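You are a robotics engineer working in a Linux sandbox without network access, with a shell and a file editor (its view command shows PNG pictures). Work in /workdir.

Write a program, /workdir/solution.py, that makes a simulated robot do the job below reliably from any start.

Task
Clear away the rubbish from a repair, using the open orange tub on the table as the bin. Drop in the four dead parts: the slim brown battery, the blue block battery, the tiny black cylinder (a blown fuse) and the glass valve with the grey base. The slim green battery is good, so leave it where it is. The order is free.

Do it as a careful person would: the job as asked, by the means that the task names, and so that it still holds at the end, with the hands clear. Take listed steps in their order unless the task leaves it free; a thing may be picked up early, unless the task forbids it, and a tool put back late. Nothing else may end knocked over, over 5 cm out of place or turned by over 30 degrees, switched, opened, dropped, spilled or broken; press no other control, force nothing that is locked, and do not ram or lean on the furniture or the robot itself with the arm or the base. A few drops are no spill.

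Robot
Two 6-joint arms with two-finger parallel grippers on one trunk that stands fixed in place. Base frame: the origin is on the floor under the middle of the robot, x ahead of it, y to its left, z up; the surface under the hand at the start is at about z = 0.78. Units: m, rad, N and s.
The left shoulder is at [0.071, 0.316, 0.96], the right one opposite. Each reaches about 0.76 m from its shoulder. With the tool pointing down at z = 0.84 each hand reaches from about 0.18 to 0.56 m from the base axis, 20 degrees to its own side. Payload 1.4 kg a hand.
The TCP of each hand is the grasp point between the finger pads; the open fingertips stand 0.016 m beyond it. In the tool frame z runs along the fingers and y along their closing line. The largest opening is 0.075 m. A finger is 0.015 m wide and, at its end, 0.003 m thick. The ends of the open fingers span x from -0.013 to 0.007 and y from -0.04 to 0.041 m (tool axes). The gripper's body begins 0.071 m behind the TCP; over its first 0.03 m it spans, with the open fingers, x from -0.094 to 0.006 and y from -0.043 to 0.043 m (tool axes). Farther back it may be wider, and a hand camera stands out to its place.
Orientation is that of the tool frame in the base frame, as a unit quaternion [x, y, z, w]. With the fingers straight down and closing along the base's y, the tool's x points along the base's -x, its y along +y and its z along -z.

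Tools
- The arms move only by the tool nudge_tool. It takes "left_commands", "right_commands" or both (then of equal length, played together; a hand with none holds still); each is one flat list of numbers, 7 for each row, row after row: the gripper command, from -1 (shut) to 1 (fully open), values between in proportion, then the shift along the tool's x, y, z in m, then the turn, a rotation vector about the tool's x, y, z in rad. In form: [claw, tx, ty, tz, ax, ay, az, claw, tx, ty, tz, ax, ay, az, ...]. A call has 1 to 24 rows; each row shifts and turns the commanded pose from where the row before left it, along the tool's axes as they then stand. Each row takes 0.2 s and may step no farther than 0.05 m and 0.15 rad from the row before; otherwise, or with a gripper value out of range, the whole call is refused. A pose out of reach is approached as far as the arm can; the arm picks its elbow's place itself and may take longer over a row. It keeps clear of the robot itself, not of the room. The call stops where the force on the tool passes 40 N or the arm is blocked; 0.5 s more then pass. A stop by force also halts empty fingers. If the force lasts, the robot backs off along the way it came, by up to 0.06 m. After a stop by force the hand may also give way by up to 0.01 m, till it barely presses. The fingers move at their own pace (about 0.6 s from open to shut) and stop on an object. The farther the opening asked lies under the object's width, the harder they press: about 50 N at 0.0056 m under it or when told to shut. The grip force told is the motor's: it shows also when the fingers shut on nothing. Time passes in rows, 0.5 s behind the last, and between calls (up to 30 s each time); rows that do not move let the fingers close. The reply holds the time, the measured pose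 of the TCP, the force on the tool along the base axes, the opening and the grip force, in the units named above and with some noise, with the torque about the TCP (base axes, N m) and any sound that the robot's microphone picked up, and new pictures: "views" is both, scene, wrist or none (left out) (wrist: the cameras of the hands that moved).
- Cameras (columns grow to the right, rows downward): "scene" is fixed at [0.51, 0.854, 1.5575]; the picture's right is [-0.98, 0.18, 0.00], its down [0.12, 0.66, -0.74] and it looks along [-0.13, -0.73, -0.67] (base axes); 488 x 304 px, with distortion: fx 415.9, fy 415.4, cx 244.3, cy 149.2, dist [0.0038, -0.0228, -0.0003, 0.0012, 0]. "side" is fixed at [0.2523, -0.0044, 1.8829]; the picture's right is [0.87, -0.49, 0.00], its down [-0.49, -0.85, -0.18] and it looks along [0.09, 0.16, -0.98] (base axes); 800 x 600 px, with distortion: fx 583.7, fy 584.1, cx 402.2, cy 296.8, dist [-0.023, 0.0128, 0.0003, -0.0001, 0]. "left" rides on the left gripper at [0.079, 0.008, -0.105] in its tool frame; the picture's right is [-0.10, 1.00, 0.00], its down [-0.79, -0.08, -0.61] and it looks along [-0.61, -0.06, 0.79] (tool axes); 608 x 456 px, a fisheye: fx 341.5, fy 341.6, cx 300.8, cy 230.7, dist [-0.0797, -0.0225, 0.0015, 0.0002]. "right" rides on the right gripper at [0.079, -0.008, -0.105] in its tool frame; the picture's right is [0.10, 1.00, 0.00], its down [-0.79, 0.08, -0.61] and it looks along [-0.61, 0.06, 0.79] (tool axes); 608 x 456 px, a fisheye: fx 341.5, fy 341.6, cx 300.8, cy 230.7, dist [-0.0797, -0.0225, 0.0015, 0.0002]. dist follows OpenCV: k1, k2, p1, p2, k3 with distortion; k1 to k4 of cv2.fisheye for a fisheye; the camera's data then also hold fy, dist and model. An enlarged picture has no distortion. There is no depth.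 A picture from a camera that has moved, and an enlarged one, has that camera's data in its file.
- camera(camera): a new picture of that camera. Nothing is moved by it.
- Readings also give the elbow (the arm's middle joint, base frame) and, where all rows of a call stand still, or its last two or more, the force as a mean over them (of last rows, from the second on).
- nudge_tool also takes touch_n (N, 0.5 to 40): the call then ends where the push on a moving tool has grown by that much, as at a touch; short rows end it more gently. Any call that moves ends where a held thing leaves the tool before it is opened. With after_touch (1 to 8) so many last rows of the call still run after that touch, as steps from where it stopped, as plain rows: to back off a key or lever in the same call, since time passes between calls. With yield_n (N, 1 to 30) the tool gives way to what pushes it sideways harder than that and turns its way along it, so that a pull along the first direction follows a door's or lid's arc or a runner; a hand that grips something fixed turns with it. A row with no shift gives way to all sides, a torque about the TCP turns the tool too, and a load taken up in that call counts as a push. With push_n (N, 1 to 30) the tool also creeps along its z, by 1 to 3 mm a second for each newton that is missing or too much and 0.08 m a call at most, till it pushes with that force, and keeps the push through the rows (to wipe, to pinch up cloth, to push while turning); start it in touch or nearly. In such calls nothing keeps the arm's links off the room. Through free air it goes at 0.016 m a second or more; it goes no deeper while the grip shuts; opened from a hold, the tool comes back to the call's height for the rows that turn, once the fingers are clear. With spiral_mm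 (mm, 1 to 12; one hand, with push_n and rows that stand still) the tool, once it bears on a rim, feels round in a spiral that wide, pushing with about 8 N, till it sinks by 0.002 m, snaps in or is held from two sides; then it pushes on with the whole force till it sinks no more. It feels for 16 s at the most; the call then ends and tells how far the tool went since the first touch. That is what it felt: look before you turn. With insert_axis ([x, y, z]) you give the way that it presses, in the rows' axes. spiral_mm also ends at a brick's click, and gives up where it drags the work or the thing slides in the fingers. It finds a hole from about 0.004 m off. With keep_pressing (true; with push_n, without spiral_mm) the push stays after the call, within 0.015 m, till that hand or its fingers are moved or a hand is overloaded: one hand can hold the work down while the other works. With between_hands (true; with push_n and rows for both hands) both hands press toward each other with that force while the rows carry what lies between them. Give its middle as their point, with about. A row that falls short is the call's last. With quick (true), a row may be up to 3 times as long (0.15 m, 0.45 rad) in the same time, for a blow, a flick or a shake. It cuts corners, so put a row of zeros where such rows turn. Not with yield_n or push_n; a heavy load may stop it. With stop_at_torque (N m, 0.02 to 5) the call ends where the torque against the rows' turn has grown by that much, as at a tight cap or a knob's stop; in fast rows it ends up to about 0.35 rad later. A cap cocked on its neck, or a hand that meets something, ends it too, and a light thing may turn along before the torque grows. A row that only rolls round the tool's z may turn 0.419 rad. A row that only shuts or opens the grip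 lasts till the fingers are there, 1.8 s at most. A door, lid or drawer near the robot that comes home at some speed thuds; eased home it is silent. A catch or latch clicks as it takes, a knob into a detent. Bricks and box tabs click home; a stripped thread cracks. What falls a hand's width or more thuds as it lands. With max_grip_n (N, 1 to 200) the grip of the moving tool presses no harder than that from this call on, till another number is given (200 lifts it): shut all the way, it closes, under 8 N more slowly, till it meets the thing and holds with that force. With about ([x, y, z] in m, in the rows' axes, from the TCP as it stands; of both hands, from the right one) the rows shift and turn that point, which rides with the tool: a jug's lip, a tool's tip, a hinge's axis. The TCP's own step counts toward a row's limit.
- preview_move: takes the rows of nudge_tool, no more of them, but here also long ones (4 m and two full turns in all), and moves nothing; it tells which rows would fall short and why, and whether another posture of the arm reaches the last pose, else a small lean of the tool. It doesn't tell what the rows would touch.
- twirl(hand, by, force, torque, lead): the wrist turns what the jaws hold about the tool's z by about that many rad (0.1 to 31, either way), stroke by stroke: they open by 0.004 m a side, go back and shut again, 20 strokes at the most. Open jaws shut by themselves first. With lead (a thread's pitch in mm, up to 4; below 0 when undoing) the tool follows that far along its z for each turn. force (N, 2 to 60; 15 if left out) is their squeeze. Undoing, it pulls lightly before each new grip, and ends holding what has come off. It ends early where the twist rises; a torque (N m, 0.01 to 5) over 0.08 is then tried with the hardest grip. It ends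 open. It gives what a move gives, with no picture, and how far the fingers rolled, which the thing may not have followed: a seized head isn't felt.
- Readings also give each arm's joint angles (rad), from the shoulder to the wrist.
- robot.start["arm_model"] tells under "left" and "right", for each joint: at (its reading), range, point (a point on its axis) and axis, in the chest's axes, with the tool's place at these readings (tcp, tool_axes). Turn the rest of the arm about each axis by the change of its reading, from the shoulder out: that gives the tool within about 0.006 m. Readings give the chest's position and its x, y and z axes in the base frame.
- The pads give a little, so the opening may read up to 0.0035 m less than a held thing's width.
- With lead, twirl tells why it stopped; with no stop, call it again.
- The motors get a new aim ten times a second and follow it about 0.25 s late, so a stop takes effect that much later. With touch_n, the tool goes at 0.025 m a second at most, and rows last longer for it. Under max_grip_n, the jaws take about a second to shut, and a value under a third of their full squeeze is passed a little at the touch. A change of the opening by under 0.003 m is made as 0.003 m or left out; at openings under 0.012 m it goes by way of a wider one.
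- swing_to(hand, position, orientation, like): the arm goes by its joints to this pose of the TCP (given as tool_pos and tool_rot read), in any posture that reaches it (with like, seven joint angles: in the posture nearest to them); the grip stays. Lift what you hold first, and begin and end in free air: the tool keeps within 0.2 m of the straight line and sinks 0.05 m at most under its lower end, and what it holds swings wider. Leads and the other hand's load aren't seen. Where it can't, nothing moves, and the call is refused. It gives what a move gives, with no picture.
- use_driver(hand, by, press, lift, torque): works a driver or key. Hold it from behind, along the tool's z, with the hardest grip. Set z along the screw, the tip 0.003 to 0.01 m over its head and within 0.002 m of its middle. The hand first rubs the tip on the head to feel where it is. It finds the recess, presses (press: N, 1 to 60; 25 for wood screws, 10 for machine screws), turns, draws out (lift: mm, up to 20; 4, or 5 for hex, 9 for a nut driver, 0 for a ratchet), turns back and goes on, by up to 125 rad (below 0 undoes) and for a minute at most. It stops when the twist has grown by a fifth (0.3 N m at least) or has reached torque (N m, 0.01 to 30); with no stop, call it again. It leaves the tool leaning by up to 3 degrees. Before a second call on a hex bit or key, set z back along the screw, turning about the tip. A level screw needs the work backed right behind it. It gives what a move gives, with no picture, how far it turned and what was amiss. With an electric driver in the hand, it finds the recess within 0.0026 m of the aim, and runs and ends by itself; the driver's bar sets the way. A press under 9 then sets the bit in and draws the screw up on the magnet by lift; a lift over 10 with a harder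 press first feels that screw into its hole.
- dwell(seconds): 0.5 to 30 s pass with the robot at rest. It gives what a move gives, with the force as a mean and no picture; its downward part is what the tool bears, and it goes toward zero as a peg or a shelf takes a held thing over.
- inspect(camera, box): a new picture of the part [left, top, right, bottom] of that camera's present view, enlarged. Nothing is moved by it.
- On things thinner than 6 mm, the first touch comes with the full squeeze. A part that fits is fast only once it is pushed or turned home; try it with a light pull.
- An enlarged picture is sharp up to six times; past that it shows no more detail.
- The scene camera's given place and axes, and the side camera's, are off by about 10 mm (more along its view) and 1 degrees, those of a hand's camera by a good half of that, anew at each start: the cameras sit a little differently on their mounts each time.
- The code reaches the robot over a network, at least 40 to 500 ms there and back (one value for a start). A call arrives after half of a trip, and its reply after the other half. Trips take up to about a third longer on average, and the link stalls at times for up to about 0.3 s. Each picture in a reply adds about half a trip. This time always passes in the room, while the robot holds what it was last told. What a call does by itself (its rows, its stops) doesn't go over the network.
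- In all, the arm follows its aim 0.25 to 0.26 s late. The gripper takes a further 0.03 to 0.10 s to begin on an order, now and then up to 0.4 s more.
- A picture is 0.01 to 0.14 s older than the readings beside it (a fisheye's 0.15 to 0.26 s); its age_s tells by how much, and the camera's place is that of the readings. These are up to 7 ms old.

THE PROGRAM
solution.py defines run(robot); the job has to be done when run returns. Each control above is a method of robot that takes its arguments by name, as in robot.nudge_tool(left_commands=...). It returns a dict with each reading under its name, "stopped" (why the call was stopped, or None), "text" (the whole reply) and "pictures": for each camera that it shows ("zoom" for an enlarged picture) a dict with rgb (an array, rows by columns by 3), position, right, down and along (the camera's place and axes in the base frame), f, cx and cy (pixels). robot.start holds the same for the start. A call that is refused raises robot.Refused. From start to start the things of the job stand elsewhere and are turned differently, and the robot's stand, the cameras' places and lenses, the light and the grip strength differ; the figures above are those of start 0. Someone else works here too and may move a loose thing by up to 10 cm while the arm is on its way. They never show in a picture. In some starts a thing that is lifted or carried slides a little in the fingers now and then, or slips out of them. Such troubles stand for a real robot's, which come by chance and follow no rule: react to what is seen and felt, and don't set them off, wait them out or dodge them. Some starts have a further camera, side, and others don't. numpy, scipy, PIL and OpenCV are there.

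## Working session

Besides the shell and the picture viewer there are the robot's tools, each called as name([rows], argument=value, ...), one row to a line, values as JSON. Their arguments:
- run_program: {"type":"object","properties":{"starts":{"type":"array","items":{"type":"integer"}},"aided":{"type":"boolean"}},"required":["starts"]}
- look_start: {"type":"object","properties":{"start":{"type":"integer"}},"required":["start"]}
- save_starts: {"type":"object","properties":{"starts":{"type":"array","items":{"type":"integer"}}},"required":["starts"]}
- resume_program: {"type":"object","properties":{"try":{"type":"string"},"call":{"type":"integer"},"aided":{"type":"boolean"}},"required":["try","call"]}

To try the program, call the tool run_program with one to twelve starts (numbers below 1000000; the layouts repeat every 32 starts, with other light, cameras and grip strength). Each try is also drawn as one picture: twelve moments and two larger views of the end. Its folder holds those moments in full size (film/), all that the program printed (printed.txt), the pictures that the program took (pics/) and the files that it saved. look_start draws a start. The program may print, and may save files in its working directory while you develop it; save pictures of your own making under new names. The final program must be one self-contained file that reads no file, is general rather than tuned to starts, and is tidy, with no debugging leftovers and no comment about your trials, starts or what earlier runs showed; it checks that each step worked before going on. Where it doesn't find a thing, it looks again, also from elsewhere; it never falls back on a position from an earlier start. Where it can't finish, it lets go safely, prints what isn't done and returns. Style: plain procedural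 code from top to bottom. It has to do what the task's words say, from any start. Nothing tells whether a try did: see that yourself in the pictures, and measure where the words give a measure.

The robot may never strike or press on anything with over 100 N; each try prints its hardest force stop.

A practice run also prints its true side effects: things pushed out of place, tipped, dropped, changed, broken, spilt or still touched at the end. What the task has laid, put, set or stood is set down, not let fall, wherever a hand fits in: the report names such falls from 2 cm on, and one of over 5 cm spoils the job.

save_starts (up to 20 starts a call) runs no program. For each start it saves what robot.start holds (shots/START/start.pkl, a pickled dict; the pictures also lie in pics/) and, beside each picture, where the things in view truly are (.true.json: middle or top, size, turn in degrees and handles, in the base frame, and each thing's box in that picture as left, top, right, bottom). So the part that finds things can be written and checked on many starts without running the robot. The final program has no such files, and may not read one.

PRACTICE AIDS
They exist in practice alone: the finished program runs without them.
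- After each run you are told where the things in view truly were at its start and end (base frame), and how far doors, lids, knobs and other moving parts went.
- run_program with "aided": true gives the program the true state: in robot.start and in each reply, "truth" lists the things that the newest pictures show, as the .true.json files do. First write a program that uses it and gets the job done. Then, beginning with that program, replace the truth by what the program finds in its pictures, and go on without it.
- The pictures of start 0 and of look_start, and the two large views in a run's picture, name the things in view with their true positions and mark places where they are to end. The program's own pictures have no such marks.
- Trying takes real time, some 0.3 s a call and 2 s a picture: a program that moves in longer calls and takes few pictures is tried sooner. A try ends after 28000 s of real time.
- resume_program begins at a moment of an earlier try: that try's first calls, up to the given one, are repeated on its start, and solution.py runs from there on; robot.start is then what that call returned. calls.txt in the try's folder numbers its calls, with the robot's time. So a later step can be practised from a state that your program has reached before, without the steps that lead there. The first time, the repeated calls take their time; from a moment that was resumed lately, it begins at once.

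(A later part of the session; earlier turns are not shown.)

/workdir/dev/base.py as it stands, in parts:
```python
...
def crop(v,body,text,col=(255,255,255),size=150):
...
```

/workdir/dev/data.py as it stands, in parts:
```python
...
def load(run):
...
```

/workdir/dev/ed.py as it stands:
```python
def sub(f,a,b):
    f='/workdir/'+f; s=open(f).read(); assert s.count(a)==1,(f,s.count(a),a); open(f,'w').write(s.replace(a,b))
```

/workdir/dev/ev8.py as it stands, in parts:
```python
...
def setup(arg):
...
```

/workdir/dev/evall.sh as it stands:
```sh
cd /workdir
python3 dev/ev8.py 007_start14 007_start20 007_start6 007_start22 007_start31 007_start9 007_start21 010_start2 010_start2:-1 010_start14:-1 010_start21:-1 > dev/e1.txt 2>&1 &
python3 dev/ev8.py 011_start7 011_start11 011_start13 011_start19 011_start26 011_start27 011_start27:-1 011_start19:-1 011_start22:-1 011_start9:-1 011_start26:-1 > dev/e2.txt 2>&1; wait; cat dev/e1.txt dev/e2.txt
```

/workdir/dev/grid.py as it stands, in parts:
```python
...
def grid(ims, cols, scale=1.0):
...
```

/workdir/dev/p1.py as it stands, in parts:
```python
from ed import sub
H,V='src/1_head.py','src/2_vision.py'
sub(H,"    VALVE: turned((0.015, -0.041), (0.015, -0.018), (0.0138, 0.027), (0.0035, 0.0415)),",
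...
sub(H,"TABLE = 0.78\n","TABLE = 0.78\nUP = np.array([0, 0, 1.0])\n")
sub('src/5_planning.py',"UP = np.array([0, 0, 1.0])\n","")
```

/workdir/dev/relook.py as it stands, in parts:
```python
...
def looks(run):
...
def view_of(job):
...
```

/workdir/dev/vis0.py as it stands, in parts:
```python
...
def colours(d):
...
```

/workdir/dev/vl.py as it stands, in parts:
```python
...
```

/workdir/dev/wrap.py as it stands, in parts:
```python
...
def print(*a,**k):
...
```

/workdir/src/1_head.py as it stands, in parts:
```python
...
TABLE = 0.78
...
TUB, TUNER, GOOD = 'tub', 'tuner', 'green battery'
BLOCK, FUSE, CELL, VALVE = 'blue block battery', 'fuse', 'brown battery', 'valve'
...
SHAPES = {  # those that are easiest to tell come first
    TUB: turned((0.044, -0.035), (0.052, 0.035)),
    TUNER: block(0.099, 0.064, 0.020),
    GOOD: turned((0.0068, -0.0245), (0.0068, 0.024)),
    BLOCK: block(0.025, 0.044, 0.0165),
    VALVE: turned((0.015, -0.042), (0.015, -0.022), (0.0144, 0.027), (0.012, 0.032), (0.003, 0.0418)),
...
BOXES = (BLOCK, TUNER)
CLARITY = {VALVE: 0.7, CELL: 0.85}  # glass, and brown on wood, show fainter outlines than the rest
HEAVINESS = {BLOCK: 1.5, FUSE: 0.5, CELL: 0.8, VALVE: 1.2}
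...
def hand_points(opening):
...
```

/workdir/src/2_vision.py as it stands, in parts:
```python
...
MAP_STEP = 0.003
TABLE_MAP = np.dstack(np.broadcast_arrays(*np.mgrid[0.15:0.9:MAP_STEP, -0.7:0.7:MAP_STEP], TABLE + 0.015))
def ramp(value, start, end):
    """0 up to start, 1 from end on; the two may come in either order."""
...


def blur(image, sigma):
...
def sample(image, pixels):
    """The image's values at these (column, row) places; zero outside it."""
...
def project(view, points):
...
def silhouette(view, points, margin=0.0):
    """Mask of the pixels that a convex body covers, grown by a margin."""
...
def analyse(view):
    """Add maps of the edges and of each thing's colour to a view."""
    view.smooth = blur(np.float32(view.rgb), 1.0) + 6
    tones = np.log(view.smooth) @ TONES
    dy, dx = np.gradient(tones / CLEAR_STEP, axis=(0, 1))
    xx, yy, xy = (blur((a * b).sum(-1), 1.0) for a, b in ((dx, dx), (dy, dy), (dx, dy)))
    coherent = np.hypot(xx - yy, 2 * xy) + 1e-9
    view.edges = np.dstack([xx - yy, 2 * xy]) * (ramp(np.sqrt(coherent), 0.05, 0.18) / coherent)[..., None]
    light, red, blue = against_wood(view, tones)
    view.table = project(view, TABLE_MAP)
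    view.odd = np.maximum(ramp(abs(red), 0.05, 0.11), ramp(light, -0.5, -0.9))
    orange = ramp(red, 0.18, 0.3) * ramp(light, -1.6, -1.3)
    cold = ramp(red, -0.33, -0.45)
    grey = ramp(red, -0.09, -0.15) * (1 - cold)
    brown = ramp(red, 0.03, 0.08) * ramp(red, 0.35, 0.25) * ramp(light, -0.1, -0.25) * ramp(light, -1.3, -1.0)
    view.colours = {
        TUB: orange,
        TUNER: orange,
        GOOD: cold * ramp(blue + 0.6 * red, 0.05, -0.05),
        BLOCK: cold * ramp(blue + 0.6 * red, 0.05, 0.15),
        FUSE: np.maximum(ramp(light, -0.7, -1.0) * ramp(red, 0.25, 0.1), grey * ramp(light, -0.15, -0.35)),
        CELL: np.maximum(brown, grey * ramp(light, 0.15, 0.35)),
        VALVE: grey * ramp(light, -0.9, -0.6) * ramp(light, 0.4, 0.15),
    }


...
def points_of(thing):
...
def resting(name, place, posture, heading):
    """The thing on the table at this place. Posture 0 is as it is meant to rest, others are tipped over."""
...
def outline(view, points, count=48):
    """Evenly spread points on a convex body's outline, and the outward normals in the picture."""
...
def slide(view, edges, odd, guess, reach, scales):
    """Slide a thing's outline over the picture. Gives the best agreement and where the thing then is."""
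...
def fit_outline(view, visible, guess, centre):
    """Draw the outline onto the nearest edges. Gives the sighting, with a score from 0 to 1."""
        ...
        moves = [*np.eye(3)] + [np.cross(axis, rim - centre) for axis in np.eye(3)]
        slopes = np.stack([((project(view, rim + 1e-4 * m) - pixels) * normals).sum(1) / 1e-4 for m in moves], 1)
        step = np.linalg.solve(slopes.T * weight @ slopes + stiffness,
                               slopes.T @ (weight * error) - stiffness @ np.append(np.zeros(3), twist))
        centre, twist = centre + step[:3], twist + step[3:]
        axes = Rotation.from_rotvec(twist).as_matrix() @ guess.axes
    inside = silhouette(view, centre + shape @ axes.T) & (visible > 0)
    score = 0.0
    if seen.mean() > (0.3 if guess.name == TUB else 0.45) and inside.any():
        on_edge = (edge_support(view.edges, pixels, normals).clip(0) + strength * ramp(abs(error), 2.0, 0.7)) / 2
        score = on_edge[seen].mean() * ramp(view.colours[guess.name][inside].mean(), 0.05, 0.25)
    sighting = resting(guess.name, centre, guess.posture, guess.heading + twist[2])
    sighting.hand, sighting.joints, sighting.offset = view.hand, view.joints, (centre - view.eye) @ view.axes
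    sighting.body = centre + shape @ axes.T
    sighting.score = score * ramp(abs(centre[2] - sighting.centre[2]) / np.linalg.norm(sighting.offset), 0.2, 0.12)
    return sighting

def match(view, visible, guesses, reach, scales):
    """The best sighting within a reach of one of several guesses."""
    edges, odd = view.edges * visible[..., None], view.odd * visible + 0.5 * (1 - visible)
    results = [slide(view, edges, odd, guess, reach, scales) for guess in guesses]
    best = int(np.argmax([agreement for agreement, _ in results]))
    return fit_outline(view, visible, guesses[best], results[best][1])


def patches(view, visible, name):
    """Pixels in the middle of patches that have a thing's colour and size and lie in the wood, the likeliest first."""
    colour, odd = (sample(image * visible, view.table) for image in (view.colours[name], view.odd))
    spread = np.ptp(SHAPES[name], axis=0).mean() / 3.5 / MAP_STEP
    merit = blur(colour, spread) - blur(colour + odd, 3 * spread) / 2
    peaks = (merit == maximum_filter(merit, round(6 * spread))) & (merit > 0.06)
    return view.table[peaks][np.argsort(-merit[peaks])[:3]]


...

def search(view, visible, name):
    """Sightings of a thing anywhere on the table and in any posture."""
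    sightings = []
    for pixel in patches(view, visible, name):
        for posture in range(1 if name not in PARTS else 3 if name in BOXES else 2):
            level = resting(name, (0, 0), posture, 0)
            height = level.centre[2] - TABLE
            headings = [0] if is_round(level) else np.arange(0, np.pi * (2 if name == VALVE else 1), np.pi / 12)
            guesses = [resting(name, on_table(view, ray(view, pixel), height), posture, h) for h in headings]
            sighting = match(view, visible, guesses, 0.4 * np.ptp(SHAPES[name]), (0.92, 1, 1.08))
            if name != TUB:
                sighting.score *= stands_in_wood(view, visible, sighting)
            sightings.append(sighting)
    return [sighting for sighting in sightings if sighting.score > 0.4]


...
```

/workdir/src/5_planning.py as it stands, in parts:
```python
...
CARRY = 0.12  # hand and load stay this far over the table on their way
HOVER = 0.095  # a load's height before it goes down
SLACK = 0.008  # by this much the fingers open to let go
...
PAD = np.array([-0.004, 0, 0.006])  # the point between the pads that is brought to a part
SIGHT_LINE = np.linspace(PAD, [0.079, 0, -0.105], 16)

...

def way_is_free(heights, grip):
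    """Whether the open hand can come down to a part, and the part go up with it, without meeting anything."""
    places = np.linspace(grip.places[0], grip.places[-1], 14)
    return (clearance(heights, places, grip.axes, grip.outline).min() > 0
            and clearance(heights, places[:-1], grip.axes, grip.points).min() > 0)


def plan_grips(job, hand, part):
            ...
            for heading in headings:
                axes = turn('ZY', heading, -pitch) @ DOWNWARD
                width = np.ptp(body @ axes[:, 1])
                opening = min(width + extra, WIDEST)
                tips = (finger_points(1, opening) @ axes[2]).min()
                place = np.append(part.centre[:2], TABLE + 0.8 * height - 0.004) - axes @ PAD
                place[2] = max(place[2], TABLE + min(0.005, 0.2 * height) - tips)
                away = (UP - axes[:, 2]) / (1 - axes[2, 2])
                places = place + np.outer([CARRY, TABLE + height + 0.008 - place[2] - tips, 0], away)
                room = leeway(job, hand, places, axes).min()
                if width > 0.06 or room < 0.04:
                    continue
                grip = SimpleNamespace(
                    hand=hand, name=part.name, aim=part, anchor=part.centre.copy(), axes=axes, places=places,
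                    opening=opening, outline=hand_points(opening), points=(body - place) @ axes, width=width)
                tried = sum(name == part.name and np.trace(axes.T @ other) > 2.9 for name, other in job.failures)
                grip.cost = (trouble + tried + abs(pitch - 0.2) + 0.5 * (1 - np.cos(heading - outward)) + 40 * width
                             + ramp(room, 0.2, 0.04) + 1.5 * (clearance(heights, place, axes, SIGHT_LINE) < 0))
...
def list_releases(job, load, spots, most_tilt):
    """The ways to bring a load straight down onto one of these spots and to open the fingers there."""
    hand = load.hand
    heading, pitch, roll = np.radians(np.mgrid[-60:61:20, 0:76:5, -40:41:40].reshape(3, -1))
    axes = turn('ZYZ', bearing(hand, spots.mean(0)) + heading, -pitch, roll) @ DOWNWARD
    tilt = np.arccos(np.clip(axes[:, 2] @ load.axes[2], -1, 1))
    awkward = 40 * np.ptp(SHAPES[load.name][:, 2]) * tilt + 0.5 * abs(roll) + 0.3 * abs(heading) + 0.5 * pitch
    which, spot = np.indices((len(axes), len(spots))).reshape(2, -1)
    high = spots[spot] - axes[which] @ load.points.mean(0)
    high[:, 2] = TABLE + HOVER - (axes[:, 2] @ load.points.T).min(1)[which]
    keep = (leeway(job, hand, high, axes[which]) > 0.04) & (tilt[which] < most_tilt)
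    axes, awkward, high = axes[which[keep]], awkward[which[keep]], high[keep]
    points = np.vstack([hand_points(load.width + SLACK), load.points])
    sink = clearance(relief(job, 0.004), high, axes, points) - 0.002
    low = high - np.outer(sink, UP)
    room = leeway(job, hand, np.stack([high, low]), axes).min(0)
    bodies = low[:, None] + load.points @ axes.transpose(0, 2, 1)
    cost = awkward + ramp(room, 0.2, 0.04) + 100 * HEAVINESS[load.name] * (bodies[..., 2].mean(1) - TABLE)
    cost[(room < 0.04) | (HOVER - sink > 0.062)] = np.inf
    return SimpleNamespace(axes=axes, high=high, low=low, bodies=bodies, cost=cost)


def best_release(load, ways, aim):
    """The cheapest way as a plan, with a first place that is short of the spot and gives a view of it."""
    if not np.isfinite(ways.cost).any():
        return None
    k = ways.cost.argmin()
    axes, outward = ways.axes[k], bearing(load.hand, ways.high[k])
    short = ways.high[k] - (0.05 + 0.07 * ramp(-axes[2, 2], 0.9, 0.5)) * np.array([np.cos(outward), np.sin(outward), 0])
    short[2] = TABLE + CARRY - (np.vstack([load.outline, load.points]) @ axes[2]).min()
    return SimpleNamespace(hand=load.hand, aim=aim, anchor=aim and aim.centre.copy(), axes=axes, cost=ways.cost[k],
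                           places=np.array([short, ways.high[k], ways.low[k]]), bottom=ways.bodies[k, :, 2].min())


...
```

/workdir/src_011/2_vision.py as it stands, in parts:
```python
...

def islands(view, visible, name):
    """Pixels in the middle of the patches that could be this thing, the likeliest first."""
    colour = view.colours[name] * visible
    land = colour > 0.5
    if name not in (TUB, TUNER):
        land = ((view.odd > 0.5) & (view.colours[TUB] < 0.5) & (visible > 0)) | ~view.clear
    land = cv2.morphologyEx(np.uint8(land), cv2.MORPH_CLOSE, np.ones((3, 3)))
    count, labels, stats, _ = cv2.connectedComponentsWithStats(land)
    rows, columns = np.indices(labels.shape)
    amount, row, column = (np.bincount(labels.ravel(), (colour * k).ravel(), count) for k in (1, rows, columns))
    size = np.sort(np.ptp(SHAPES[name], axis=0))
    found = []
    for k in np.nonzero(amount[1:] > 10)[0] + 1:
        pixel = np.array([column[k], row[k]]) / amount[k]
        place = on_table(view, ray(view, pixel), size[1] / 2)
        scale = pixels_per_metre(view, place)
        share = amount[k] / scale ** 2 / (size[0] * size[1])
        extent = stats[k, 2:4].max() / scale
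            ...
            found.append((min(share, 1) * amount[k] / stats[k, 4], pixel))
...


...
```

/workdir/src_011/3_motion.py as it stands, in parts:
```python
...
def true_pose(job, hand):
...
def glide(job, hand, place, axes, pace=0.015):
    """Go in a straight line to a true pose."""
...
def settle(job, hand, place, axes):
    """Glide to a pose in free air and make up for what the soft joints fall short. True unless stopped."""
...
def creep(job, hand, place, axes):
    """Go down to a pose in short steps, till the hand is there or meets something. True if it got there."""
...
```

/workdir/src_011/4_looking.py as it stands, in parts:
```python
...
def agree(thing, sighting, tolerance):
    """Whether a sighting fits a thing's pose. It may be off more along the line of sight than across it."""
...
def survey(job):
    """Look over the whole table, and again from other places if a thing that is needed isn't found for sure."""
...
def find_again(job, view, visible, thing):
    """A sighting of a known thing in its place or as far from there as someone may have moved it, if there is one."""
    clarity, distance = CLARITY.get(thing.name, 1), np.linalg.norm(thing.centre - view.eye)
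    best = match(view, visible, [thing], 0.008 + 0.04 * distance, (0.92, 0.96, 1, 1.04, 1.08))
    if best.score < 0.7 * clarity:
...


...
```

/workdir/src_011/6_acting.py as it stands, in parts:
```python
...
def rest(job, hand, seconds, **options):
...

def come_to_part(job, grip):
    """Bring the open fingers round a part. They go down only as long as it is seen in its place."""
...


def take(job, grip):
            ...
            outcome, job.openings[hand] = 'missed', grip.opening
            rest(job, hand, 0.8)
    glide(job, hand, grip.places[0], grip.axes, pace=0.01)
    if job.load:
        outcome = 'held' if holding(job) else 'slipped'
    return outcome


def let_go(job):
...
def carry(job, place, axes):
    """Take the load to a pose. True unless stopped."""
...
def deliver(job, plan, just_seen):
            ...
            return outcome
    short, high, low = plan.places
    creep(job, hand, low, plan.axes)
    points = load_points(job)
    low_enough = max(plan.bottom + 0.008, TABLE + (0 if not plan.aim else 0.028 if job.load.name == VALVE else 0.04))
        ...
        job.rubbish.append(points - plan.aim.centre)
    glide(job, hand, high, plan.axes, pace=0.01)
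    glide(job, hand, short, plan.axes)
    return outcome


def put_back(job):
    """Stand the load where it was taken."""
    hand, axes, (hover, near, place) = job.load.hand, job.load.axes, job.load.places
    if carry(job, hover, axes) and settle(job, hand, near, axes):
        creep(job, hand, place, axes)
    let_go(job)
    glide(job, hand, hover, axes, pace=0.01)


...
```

```bash
cd /workdir && pkill -f ev8.py; cat dev/e1.txt dev/e2.txt
```

```text
007_start14    tub 3.96/0.46  blue 3.01/0.00  valv 1.86/0.20  fuse 3.07/0.63(22,-39,p0)  brow 1.84/0.22 t51
007_start20    tub 4.45/0.71(44,57,p0)  blue 3.47/0.00  valv 3.06/0.12  fuse 4.72/0.57(24,9,p0)  brow 1.71/0.27 t54
007_start6     tub 4.91/0.45  blue 3.42/0.00  valv 2.42/0.13  fuse 4.74/0.56(23,10,p0)  brow 1.39/0.35 t65
007_start22    tub 3.60/0.86(49,55,p0)  blue 3.66/0.09  valv 3.34/0.40  fuse 5.42/0.37  brow 1.82/0.39 t68
007_start31    tub 4.97/0.26  blue 2.67/0.00  valv 2.71/0.23  fuse 4.04/0.42  brow 1.22/0.36 t55
007_start9     tub 4.58/1.57(42,58,p0)  blue 3.74/0.00  valv 2.54/0.18  fuse 4.73/0.52(43,9,p1)  brow 1.97/0.30 t62
007_start21    tub 4.70/1.05(39,61,p0)  blue 2.67/0.00  valv 2.78/0.19  fuse 3.84/0.54(23,45,p0)  brow 0.87/0.36 t53
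010_start2     tub 5.35/0.64(41,59,p0)  blue 4.23/0.00  valv 2.74/0.33  fuse 4.00/0.41  brow 1.08/0.25 t50
010_start2:-1  tub 4.99/0.65(41,57,p0)  blue 0.00/0.00  valv 0.00/0.11  fuse 0.00/0.41  brow 0.00/0.29 t48
010_start14:-1 tub 3.93/0.28  blue 0.00/0.00  valv 0.00/0.23  fuse 0.00/0.67(29,-2,p0)  brow 0.00/0.23 t43
011_start7     tub 3.92/1.34(51,54,p0)  blue 1.48/0.17  valv 2.58/0.18  fuse 2.82/0.52(26,7,p0)  brow 1.41/0.44 t63
011_start11    tub 3.46/1.12(50,52,p0)  blue 3.48/0.00  valv 2.61/0.26  fuse 2.73/0.36  brow 1.73/0.44 t58
011_start13    tub 5.42/1.47(52,55,p0)  blue 3.56/0.00  valv 2.77/0.21  fuse 4.05/0.55(48,43,p0)  brow 2.42/0.41 t64
011_start19    tub 4.28/0.65(45,54,p0)  blue 3.50/0.00  valv 2.39/0.31  fuse 4.09/0.43  brow 1.72/0.25 t64
011_start26    tub 3.62/1.56(45,58,p0)  blue 4.09/0.00  valv 3.48/0.34  fuse 2.67/0.49  brow 1.07/0.29 t63
011_start27    tub 4.07/0.75(43,60,p0)  blue 4.20/0.11  valv 1.63/0.15  fuse 4.79/0.47  brow 3.23/0.36 t64
011_start27:-1 tub 5.26/0.45  blue 0.00/0.00  valv 0.78/0.09  fuse 0.00/0.39  brow 0.00/0.45 t43
011_start19:-1 tub 3.07/0.96(44,51,p0)  blue 0.00/0.00  valv 0.00/0.00  fuse 0.00/0.56(24,10,p0)  brow 0.00/0.25 t46
011_start22:-1 tub 3.76/1.03(49,54,p0)  blue 0.00/0.00  valv 0.00/0.22  fuse 0.00/0.38  brow 0.00/0.57(34,-7,p1) t50
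011_start9:-1  tub 4.56/1.01(42,60,p0)  blue 0.00/0.00  valv 0.00/0.20  fuse 0.00/0.68(50,-45,p1)  brow 0.00/0.33 t50
```

```bash
cd /workdir && cat > dev/p2.py <<'EOF'
from ed import sub
V='src/2_vision.py'
o=open('src_011/2_vision.py').read(); isl=o[o.index('def islands('):o.index('def search(')]
sub(V,'def patches(',isl+'def patches(')
sub(V,'''    """Pixels in the middle of patches that have a thing's colour and size and lie in the wood, the likeliest first."""
    colour, odd = (sample(image * visible, view.table) for image in (view.colours[name], view.odd))
''','''    """Like islands, for a tall thing whose top may be seen against what lies beyond the table."""
    pixels = project(view, TABLE_MAP)
    colour, odd = (sample(image * visible, pixels) for image in (view.colours[name], view.odd))
''')
sub(V,"    return view.table[peaks][","    return pixels[peaks][")
sub(V,"    view.table = project(view, TABLE_MAP)\n","")
sub(V,"    for pixel in patches(view, visible, name):","    for pixel in (patches if name == VALVE else islands)(view, visible, name):")
sub(V,'"""Pixels in the middle of the patches that could be this thing, the likeliest first."""','"""Pixels in the middle of the islands in the wood that could be this thing, the likeliest first."""')
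EOF
PYTHONPATH=dev python3 dev/p2.py && OMP_NUM_THREADS=1 timeout 570 bash dev/evall.sh
```

```text
007_start14    tub 3.95/0.47  blue 3.04/0.00  valv 1.86/0.20  fuse 3.31/0.69(25,-21,p1)  brow 3.40/0.43 t50
007_start20    tub 4.49/0.80(44,57,p0)  blue 3.44/0.00  valv 3.06/0.12  fuse 4.07/0.33  brow 2.33/0.19 t45
007_start6     tub 4.87/0.46  blue 2.89/0.00  valv 2.42/0.13  fuse 4.74/0.00  brow 2.73/0.26 t53
007_start22    tub 3.70/0.76(50,55,p0)  blue 3.61/0.09  valv 3.34/0.40  fuse 5.43/0.30  brow 1.53/0.59(23,-37,p0) t55
007_start31    tub 4.95/0.39  blue 2.10/0.00  valv 2.71/0.23  fuse 4.07/0.37  brow 2.36/0.43 t47
007_start9     tub 4.70/1.38(42,59,p0)  blue 3.64/0.00  valv 2.54/0.18  fuse 4.72/0.23  brow 2.25/0.30 t49
007_start21    tub 4.68/1.12(39,61,p0)  blue 2.64/0.00  valv 2.78/0.19  fuse 3.84/0.29  brow 2.28/0.28 t50
010_start2     tub 5.39/0.62(42,51,p0)  blue 4.11/0.00  valv 2.74/0.33  fuse 3.39/0.16  brow 1.39/0.00 t45
010_start2:-1  tub 5.29/0.38  blue 0.00/0.00  valv 0.00/0.11  fuse 0.16P/0.00  brow 0.00/0.11 t37
010_start14:-1 tub 3.96/0.30  blue 0.00/0.00  valv 0.00/0.23  fuse 0.00/0.00  brow 0.00/0.41 t37
010_start21:-1 tub 4.72/0.48  blue 0.00/0.00  valv 0.00/0.11  fuse 0.00/0.00  brow 0.00/0.19 t33
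011_start7     tub 4.31/1.35(53,58,p0)  blue 1.49/0.00  valv 2.58/0.18  fuse 2.52/0.31  brow 3.08/0.36 t60
011_start11    tub 3.74/1.12(51,56,p0)  blue 2.86/0.00  valv 2.61/0.26  fuse 2.72/0.30  brow 2.67/0.28 t51
011_start13    tub 5.40/0.97(51,53,p0)  blue 3.51/0.00  valv 2.77/0.21  fuse 5.30/0.48  brow 3.44/0.44 t52
011_start19    tub 4.27/0.69(45,54,p0)  blue 3.50/0.00  valv 2.39/0.31  fuse 3.41/0.34  brow 2.47/0.26 t49
011_start26    tub 3.73/1.18(46,58,p0)  blue 4.08/0.00  valv 3.72/0.34  fuse 4.47/0.31  brow 2.06/0.30 t50
011_start27    tub 4.22/0.63(43,60,p0)  blue 3.28/0.00  valv 1.63/0.15  fuse 5.37/0.24  brow 3.68/0.36 t53
011_start27:-1 tub 5.13/0.29  blue 0.00/0.00  valv 0.78/0.09  fuse 0.00/0.11  brow 0.00/0.52(72,56,p1) t36
011_start19:-1 tub 3.55/0.90(45,56,p0)  blue 0.00/0.00  valv 0.00/0.00  fuse 0.00/0.38  brow 0.00/0.24 t36
011_start22:-1 tub 3.78/0.90(49,53,p0)  blue 0.00/0.00  valv 0.00/0.22  fuse 0.00/0.26  brow 0.00/0.62(34,-6,p1) t41
011_start9:-1  tub 4.69/0.98(42,61,p0)  blue 0.00/0.00  valv 0.00/0.20  fuse 0.00/0.00  brow 0.00/0.28 t39
011_start26:-1 tub 3.80/1.10(45,58,p0)  blue 0.00/0.00  valv 0.00/0.30  fuse 0.00/0.32  brow 0.00/0.33 t36
```

```bash
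cd /workdir && cat > dev/ev9.py <<'EOF'
from ev8 import *
import base
# merit of valve patches: true and false
def sa(view):
    vis=np.float32(view.clear); px=project(view,TABLE_MAP)
    colour,odd=(sample(im*vis,px) for im in (view.colours[VALVE],view.odd)); sp=np.ptp(SHAPES[VALVE],axis=0).mean()/3.5/MAP_STEP
    m=blur(colour,sp)-blur(colour+odd,3*sp)/2; pk=(m==maximum_filter(m,round(6*sp)))&(m>0.03)
    th=resting(VALVE,T[VALVE]['centre'],0,0); sil=silhouette(view,points_of(th),0.025)
    fr=sample(vis,project(view,outline(view,points_of(th))[0])).mean()
    tr=[round(float(a),2) for a,p in zip(m[pk],px[pk]) if 0<=p[1]<sil.shape[0] and 0<=p[0]<sil.shape[1] and sil[int(p[1]),int(p[0])]]
    if fr>0.8: TR.append(max(tr,default=0))
    FA.extend(a for a in m[pk] if round(float(a),2) not in tr); return []
base.search_all=sa; base.identify=lambda j,s:{n:9 for n in SHAPES}
for arg in sys.argv[1:]:
    job,T=setup(arg); TR,FA=[],[]; survey(job); print(arg,sorted(TR),'false',[(t,int((np.array(FA)>t).sum())) for t in (.06,.1,.15,.2)])
EOF
python3 dev/ev9.py 007_start14 007_start21 011_start19 011_start27 011_start27:-1 011_start9
```

```text
007_start14 [0.07, 0.2, 0.22, 0.22, 0.29, 0.34] false [(0.06, 103), (0.1, 83), (0.15, 66), (0.2, 57)]
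007_start21 [0.3, 0.33, 0.4, 0.41, 0.48, 0.5] false [(0.06, 164), (0.1, 120), (0.15, 90), (0.2, 70)]
011_start19 [0.26, 0.29, 0.29, 0.3, 0.31, 0.34, 0.36, 0.37, 0.46] false [(0.06, 164), (0.1, 117), (0.15, 84), (0.2, 71)]
011_start27 [0.26, 0.28, 0.35, 0.36, 0.38, 0.39, 0.39, 0.4, 0.46] false [(0.06, 215), (0.1, 153), (0.15, 110), (0.2, 79)]
011_start27:-1 [0.26, 0.31, 0.4, 0.41] false [(0.06, 150), (0.1, 136), (0.15, 106), (0.2, 95)]
011_start9 [0.28, 0.29, 0.31, 0.33, 0.34, 0.35, 0.4, 0.43, 0.43, 0.44, 0.45, 0.46] false [(0.06, 177), (0.1, 133), (0.15, 89), (0.2, 66)]
```

```bash
cd /workdir && sed -i 's/colour,odd=(sample(im\*vis,px) for im in (view.colours\[VALVE\],view.odd))/colour,wood=(sample(im*vis,px) for im in (view.colours[VALVE],1-view.odd))/; s/m=blur(colour,sp)-blur(colour+odd,3\*sp)\/2/m=(blur(colour,sp)-blur(colour,3*sp))*blur(wood,3*sp)/; s/(.06,.1,.15,.2)/(.06,.08,.1,.12,.15)/' dev/ev9.py && python3 dev/ev9.py 007_start14 007_start21 011_start19 011_start27 011_start27:-1 011_start9
```

```text
007_start14 [0.14, 0.18, 0.2, 0.21, 0.27, 0.3] false [(0.06, 108), (0.08, 80), (0.1, 51), (0.12, 36), (0.15, 21)]
007_start21 [0.25, 0.25, 0.26, 0.3, 0.32, 0.42] false [(0.06, 113), (0.08, 89), (0.1, 69), (0.12, 48), (0.15, 37)]
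011_start19 [0.15, 0.23, 0.23, 0.25, 0.26, 0.26, 0.27, 0.31, 0.31] false [(0.06, 141), (0.08, 102), (0.1, 74), (0.12, 49), (0.15, 30)]
011_start27 [0.21, 0.23, 0.23, 0.27, 0.27, 0.27, 0.27, 0.27, 0.32] false [(0.06, 173), (0.08, 134), (0.1, 88), (0.12, 64), (0.15, 38)]
011_start27:-1 [0.24, 0.26, 0.27, 0.29] false [(0.06, 119), (0.08, 93), (0.1, 61), (0.12, 43), (0.15, 35)]
011_start9 [0.26, 0.26, 0.29, 0.31, 0.32, 0.32, 0.33, 0.35, 0.36, 0.36, 0.36, 0.39] false [(0.06, 141), (0.08, 114), (0.1, 93), (0.12, 72), (0.15, 41)]
```

```bash
cd /workdir && cat > dev/p3.py <<'EOF'
from ed import sub
V,P,A='src/2_vision.py','src/5_planning.py','src/6_acting.py'
sub(V,"colour, odd = (sample(image * visible, pixels) for image in (view.colours[name], view.odd))","colour, wood = (sample(image * visible, pixels) for image in (view.colours[name], 1 - view.odd))")
sub(V,"merit = blur(colour, spread) - blur(colour + odd, 3 * spread) / 2","merit = (blur(colour, spread) - blur(colour, 3 * spread)) * blur(wood, 3 * spread)")
sub(V,"(merit > 0.06)","(merit > 0.13)")
sub(V,'''    results = [slide(view, edges, odd, guess, reach, scales) for guess in guesses]
    best = int(np.argmax([agreement for agreement, _ in results]))
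    return fit_outline(view, visible, guesses[best], results[best][1])
''','''    guess = max(guesses, key=lambda guess: slide(view, edges, odd, guess, reach, [1])[0])
    return fit_outline(view, visible, guess, slide(view, edges, odd, guess, reach, scales)[1])
''')
sub(P,'''def way_is_free(''','''def viewpoint(place, axes, points):
    """The place, or one level with it and farther back from which the hand's camera has these points in its picture."""
    backward = axes[:, 0] * [1, 1, 0]
    return place + max(((points - place) @ axes[:, 0]).max() - VIEW_EDGE, 0) * backward / (backward @ backward)


def way_is_free(''')
sub(P,"SIGHT_LINE =","VIEW_EDGE = 0.062  # the hand's camera sees this far along the tool's x\nSIGHT_LINE =")
sub(P,"    places = np.linspace(grip.places[0], grip.places[-1], 14)\n","    places = np.vstack(np.linspace(grip.places[:-1], grip.places[1:], 10))\n")
sub(P,'''                places = place + np.outer([CARRY, TABLE + height + 0.008 - place[2] - tips, 0], away)
''','''                rises = CARRY, TABLE + height + 0.008 - place[2] - tips
                places = np.array([viewpoint(place + rise * away, axes, body) for rise in rises] + [place])
''')
sub(P,'''    high[:, 2] = TABLE + HOVER - (axes[:, 2] @ load.points.T).min(1)[which]
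''','''    points = np.vstack([hand_points(load.width + SLACK), load.points])
    high[:, 2] = TABLE + HOVER - (axes[:, 2] @ points.T).min(1)[which]
''')
sub(P,'''    points = np.vstack([hand_points(load.width + SLACK), load.points])
    sink =''','''    sink =''')
sub(P,"(HOVER - sink > 0.062)","(bodies[..., 2].min(1) > TABLE + 0.062)")
sub(P,'''    short = ways.high[k] - (0.05 + 0.07 * ramp(-axes[2, 2], 0.9, 0.5)) * np.array([np.cos(outward), np.sin(outward), 0])
    short[2] = TABLE + CARRY - (np.vstack([load.outline, load.points]) @ axes[2]).min()
''','''    short = ways.high[k] + [-0.05 * np.cos(outward), -0.05 * np.sin(outward), CARRY - HOVER]
    short = viewpoint(short, axes, points_of(aim) if aim else ways.bodies[k])
''')
sub(P,"HOVER = 0.095  # a load's height before it goes down","HOVER = 0.095  # their height before they go down")
sub(A,'''def come_to_part(''','''def retreat(job, plan):
    """Go back from a plan's last place the way the hand came."""
    glide(job, plan.hand, plan.places[1], plan.axes, pace=0.01)
    glide(job, plan.hand, plan.places[0], plan.axes)


def come_to_part(''')
sub(A,'''            rest(job, hand, 0.8)
    glide(job, hand, grip.places[0], grip.axes, pace=0.01)
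''','''            rest(job, hand, 0.8)
    if true_pose(job, hand)[0][2] < grip.places[1][2] + 0.02:
        retreat(job, grip)
''')
sub(A,'''    short, high, low = plan.places
    creep(job, hand, low, plan.axes)
''','''    creep(job, hand, plan.places[2], plan.axes)
''')
sub(A,'''    glide(job, hand, high, plan.axes, pace=0.01)
    glide(job, hand, short, plan.axes)
''','''    retreat(job, plan)
''')
sub(A,'''    hand, axes, (hover, near, place) = job.load.hand, job.load.axes, job.load.places
    if carry(job, hover, axes) and settle(job, hand, near, axes):
        creep(job, hand, place, axes)
    let_go(job)
    glide(job, hand, hover, axes, pace=0.01)
''','''    grip = job.load
    hover, near, place = grip.places
    if carry(job, hover, grip.axes) and settle(job, grip.hand, near, grip.axes):
        creep(job, grip.hand, place, grip.axes)
    let_go(job)
    retreat(job, grip)
''')
EOF
PYTHONPATH=dev python3 dev/p3.py && python3 dev/vl.py valve 011_start19 011_start9 011_start26 011_start22 011_start7
```

```text
40
```

View /workdir/dev/v.png

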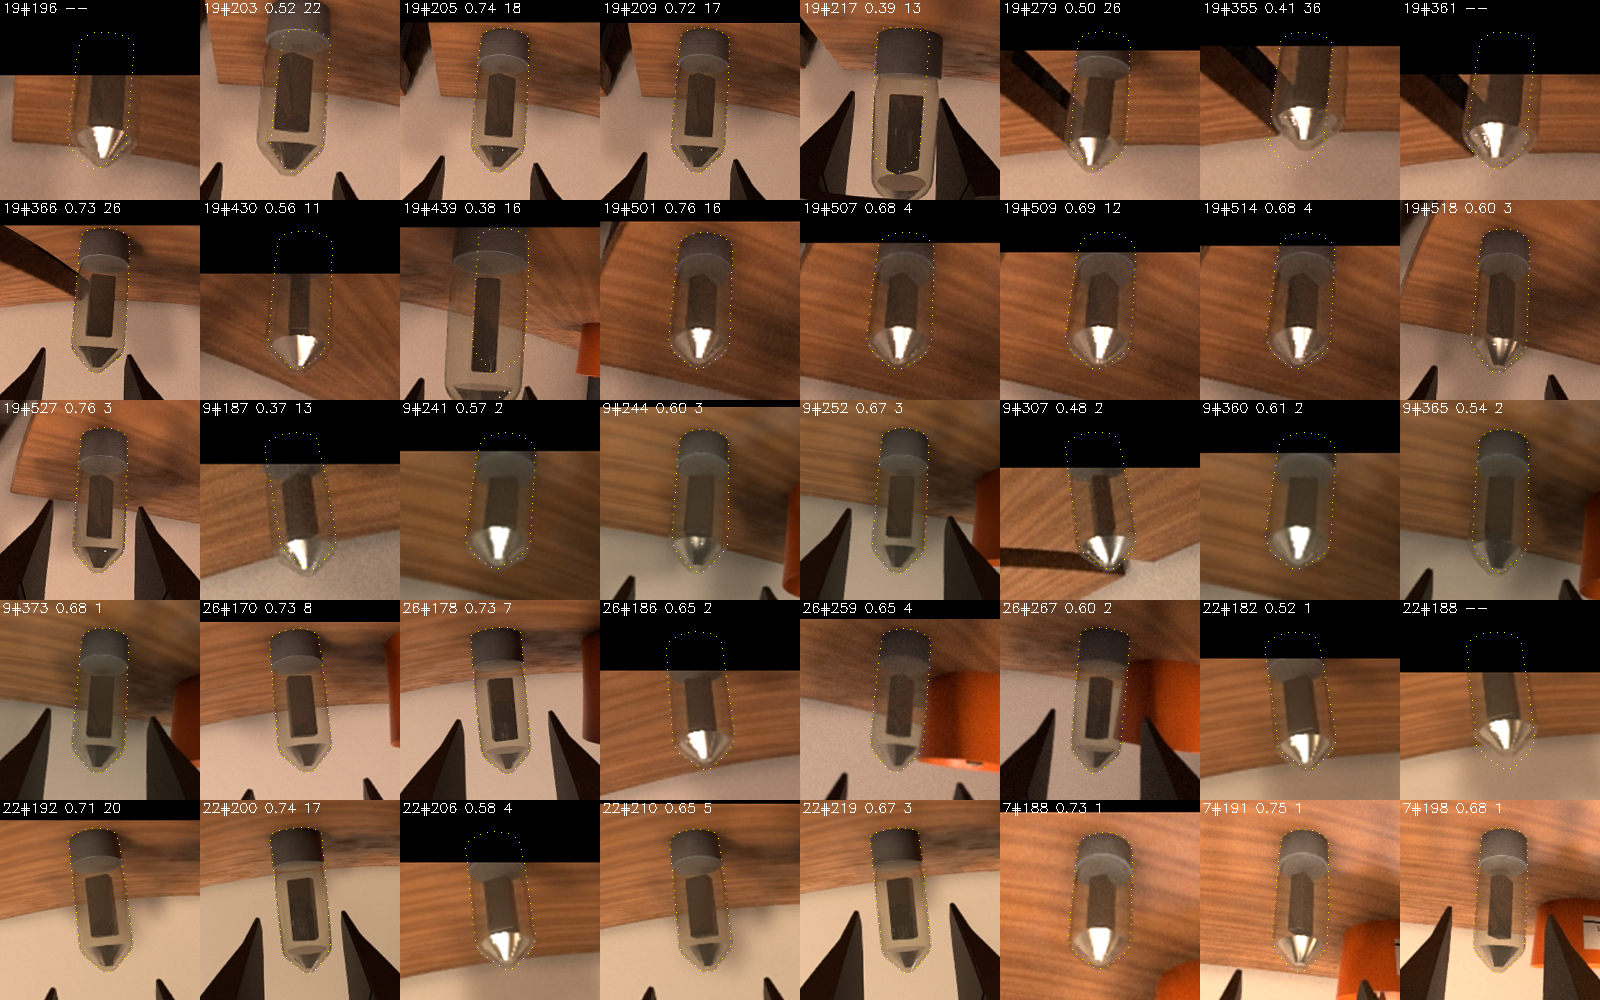

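```bash
cd /workdir && cat > dev/p4.py <<'EOF'
from ed import sub
sub('src/4_looking.py',"(0.92, 0.96, 1, 1.04, 1.08))","np.geomspace(0.85, 1.18, 9))")
sub('src/1_head.py',"CLARITY = {VALVE: 0.7, CELL: 0.85}","CLARITY = {VALVE: 0.8, CELL: 0.85}")
sub('src/2_vision.py',"(0.3 if guess.name == TUB else 0.45)","(0.3 if guess.name == TUB else 0.55)")
EOF
PYTHONPATH=dev python3 dev/p4.py; cat > dev/ev10.py <<'EOF'
from relook import *
# scores of the aimed thing over all looks
R={}; ims=[]
for run in sys.argv[2:]:
    for job in looks('runs/'+run):
        if not job.aim: continue
        v=view_of(job); th=job.things[job.aim]; vis=np.float32(v.clear)
        fr=sample(vis,project(v,outline(v,points_of(th))[0])).mean()
        s=find_again(job,v,vis,th); ok=bool(s) and agree(th,s,0.035)
        R.setdefault(job.aim,[]).append((s.score if s else 0,ok,fr))
        if not ok and (job.aim!=VALVE or fr>0.9): ims.append(crop(v,s.body if s else points_of(th),'%s#%d f%.1f %s'%(run[9:],job.call,fr,'%.2f %d'%(s.score,1000*np.linalg.norm(s.centre-th.centre)) if s else '--'),size=200))
for n,r in R.items():
    r=np.array(r); print(n,len(r),'unseen',(r[:,0]==0).sum(),'disagree',((r[:,0]>0)&(r[:,1]==0)).sum(),'scores',np.percentile(r[r[:,0]>0,0],[0,10,50]))
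cv2.imwrite(sys.argv[1],grid(ims[:32],8))
EOF
export OMP_NUM_THREADS=1; python3 dev/ev10.py dev/v1.png 011_start7 011_start9 011_start11 011_start13 010_start2 010_start14 > dev/e1.txt & python3 dev/ev10.py dev/v2.png 011_start19 011_start22 011_start26 011_start27 010_start21; wait; cat dev/e1.txt; python3 -c "
import cv2,numpy as np
a,b=cv2.imread('dev/v1.png'),cv2.imread('dev/v2.png'); w=max(a.shape[1],b.shape[1]); cv2.imwrite('dev/v.png',np.vstack([np.pad(x,((0,0),(0,w-x.shape[1]),(0,0))) for x in (a,b)]))"
```

```text
Traceback (most recent call last):
  File "/workdir/dev/ev10.py", line 6, in <module>
    if not job.aim: continue
           ^^^^^^^
AttributeError: 'types.SimpleNamespace' object has no attribute 'aim'
Traceback (most recent call last):
  File "/workdir/dev/ev10.py", line 6, in <module>
    if not job.aim: continue
           ^^^^^^^
AttributeError: 'types.SimpleNamespace' object has no attribute 'aim'
[ WARN:0@0.032] global loadsave.cpp:275 findDecoder imread_('dev/v2.png'): can't open/read file: check file path/integrity
Traceback (most recent call last):
  File "<string>", line 3, in <module>
    a,b=cv2.imread('dev/v1.png'),cv2.imread('dev/v2.png'); w=max(a.shape[1],b.shape[1]); cv2.imwrite('dev/v.png',np.vstack([np.pad(x,((0,0),(0,w-x.shape[1]),(0,0))) for x in (a,b)]))
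                                                                            ^^^^^^^
AttributeError: 'NoneType' object has no attribute 'shape'
```

View /workdir/dev/v.png

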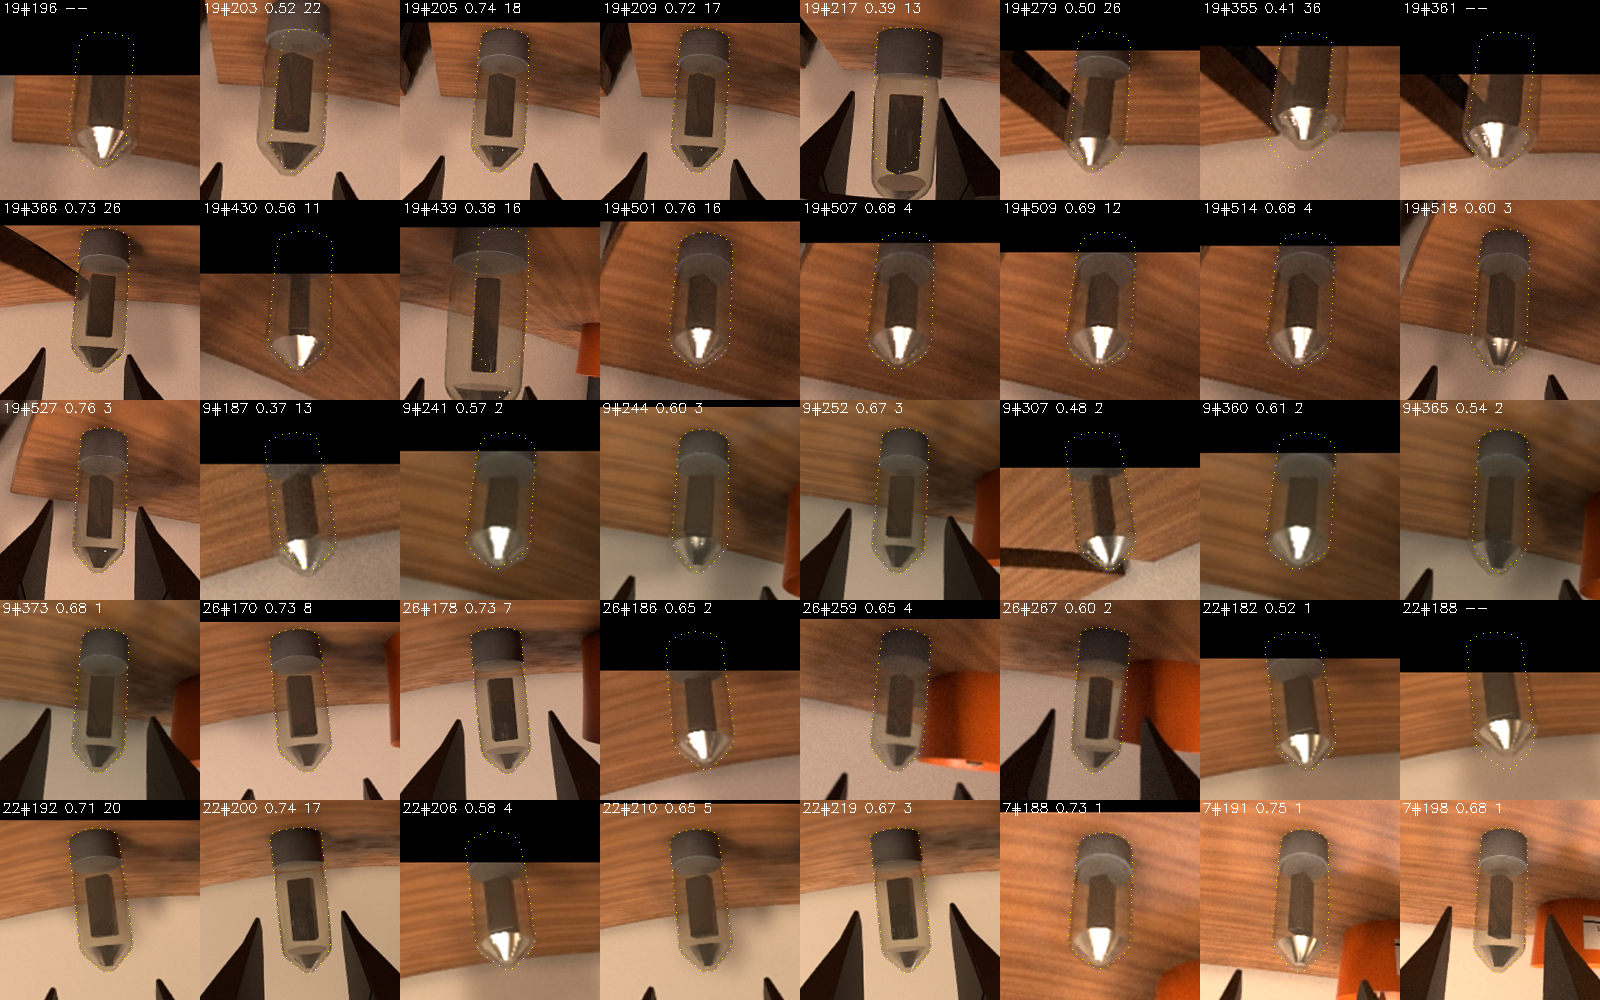

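```bash
cd /workdir && export OMP_NUM_THREADS=1; python3 dev/ev10.py dev/v1.png 011_start7 011_start9 011_start11 011_start13 > dev/e1.txt & python3 dev/ev10.py dev/v2.png 011_start19 011_start22 011_start26 011_start27; wait; cat dev/e1.txt; python3 -c "
import cv2,numpy as np
a,b=cv2.imread('dev/v1.png'),cv2.imread('dev/v2.png'); w=max(a.shape[1],b.shape[1]); cv2.imwrite('dev/v.png',np.vstack([np.pad(x,((0,0),(0,w-x.shape[1]),(0,0))) for x in (a,b)]))"
```

```text
blue block battery 12 unseen 0 disagree 0 scores [0.805 0.894 0.938]
tub 36 unseen 1 disagree 1 scores [0.791 0.897 0.945]
fuse 14 unseen 1 disagree 0 scores [0.878 0.893 0.976]
brown battery 12 unseen 1 disagree 0 scores [0.695 0.727 0.804]
valve 43 unseen 15 disagree 15 scores [0.407 0.48  0.662]
blue block battery 13 unseen 0 disagree 1 scores [0.888 0.894 0.922]
tub 35 unseen 0 disagree 1 scores [0.877 0.895 0.95 ]
fuse 14 unseen 0 disagree 1 scores [0.908 0.931 0.969]
brown battery 14 unseen 0 disagree 0 scores [0.566 0.686 0.8  ]
valve 18 unseen 1 disagree 0 scores [0.476 0.55  0.64 ]
```

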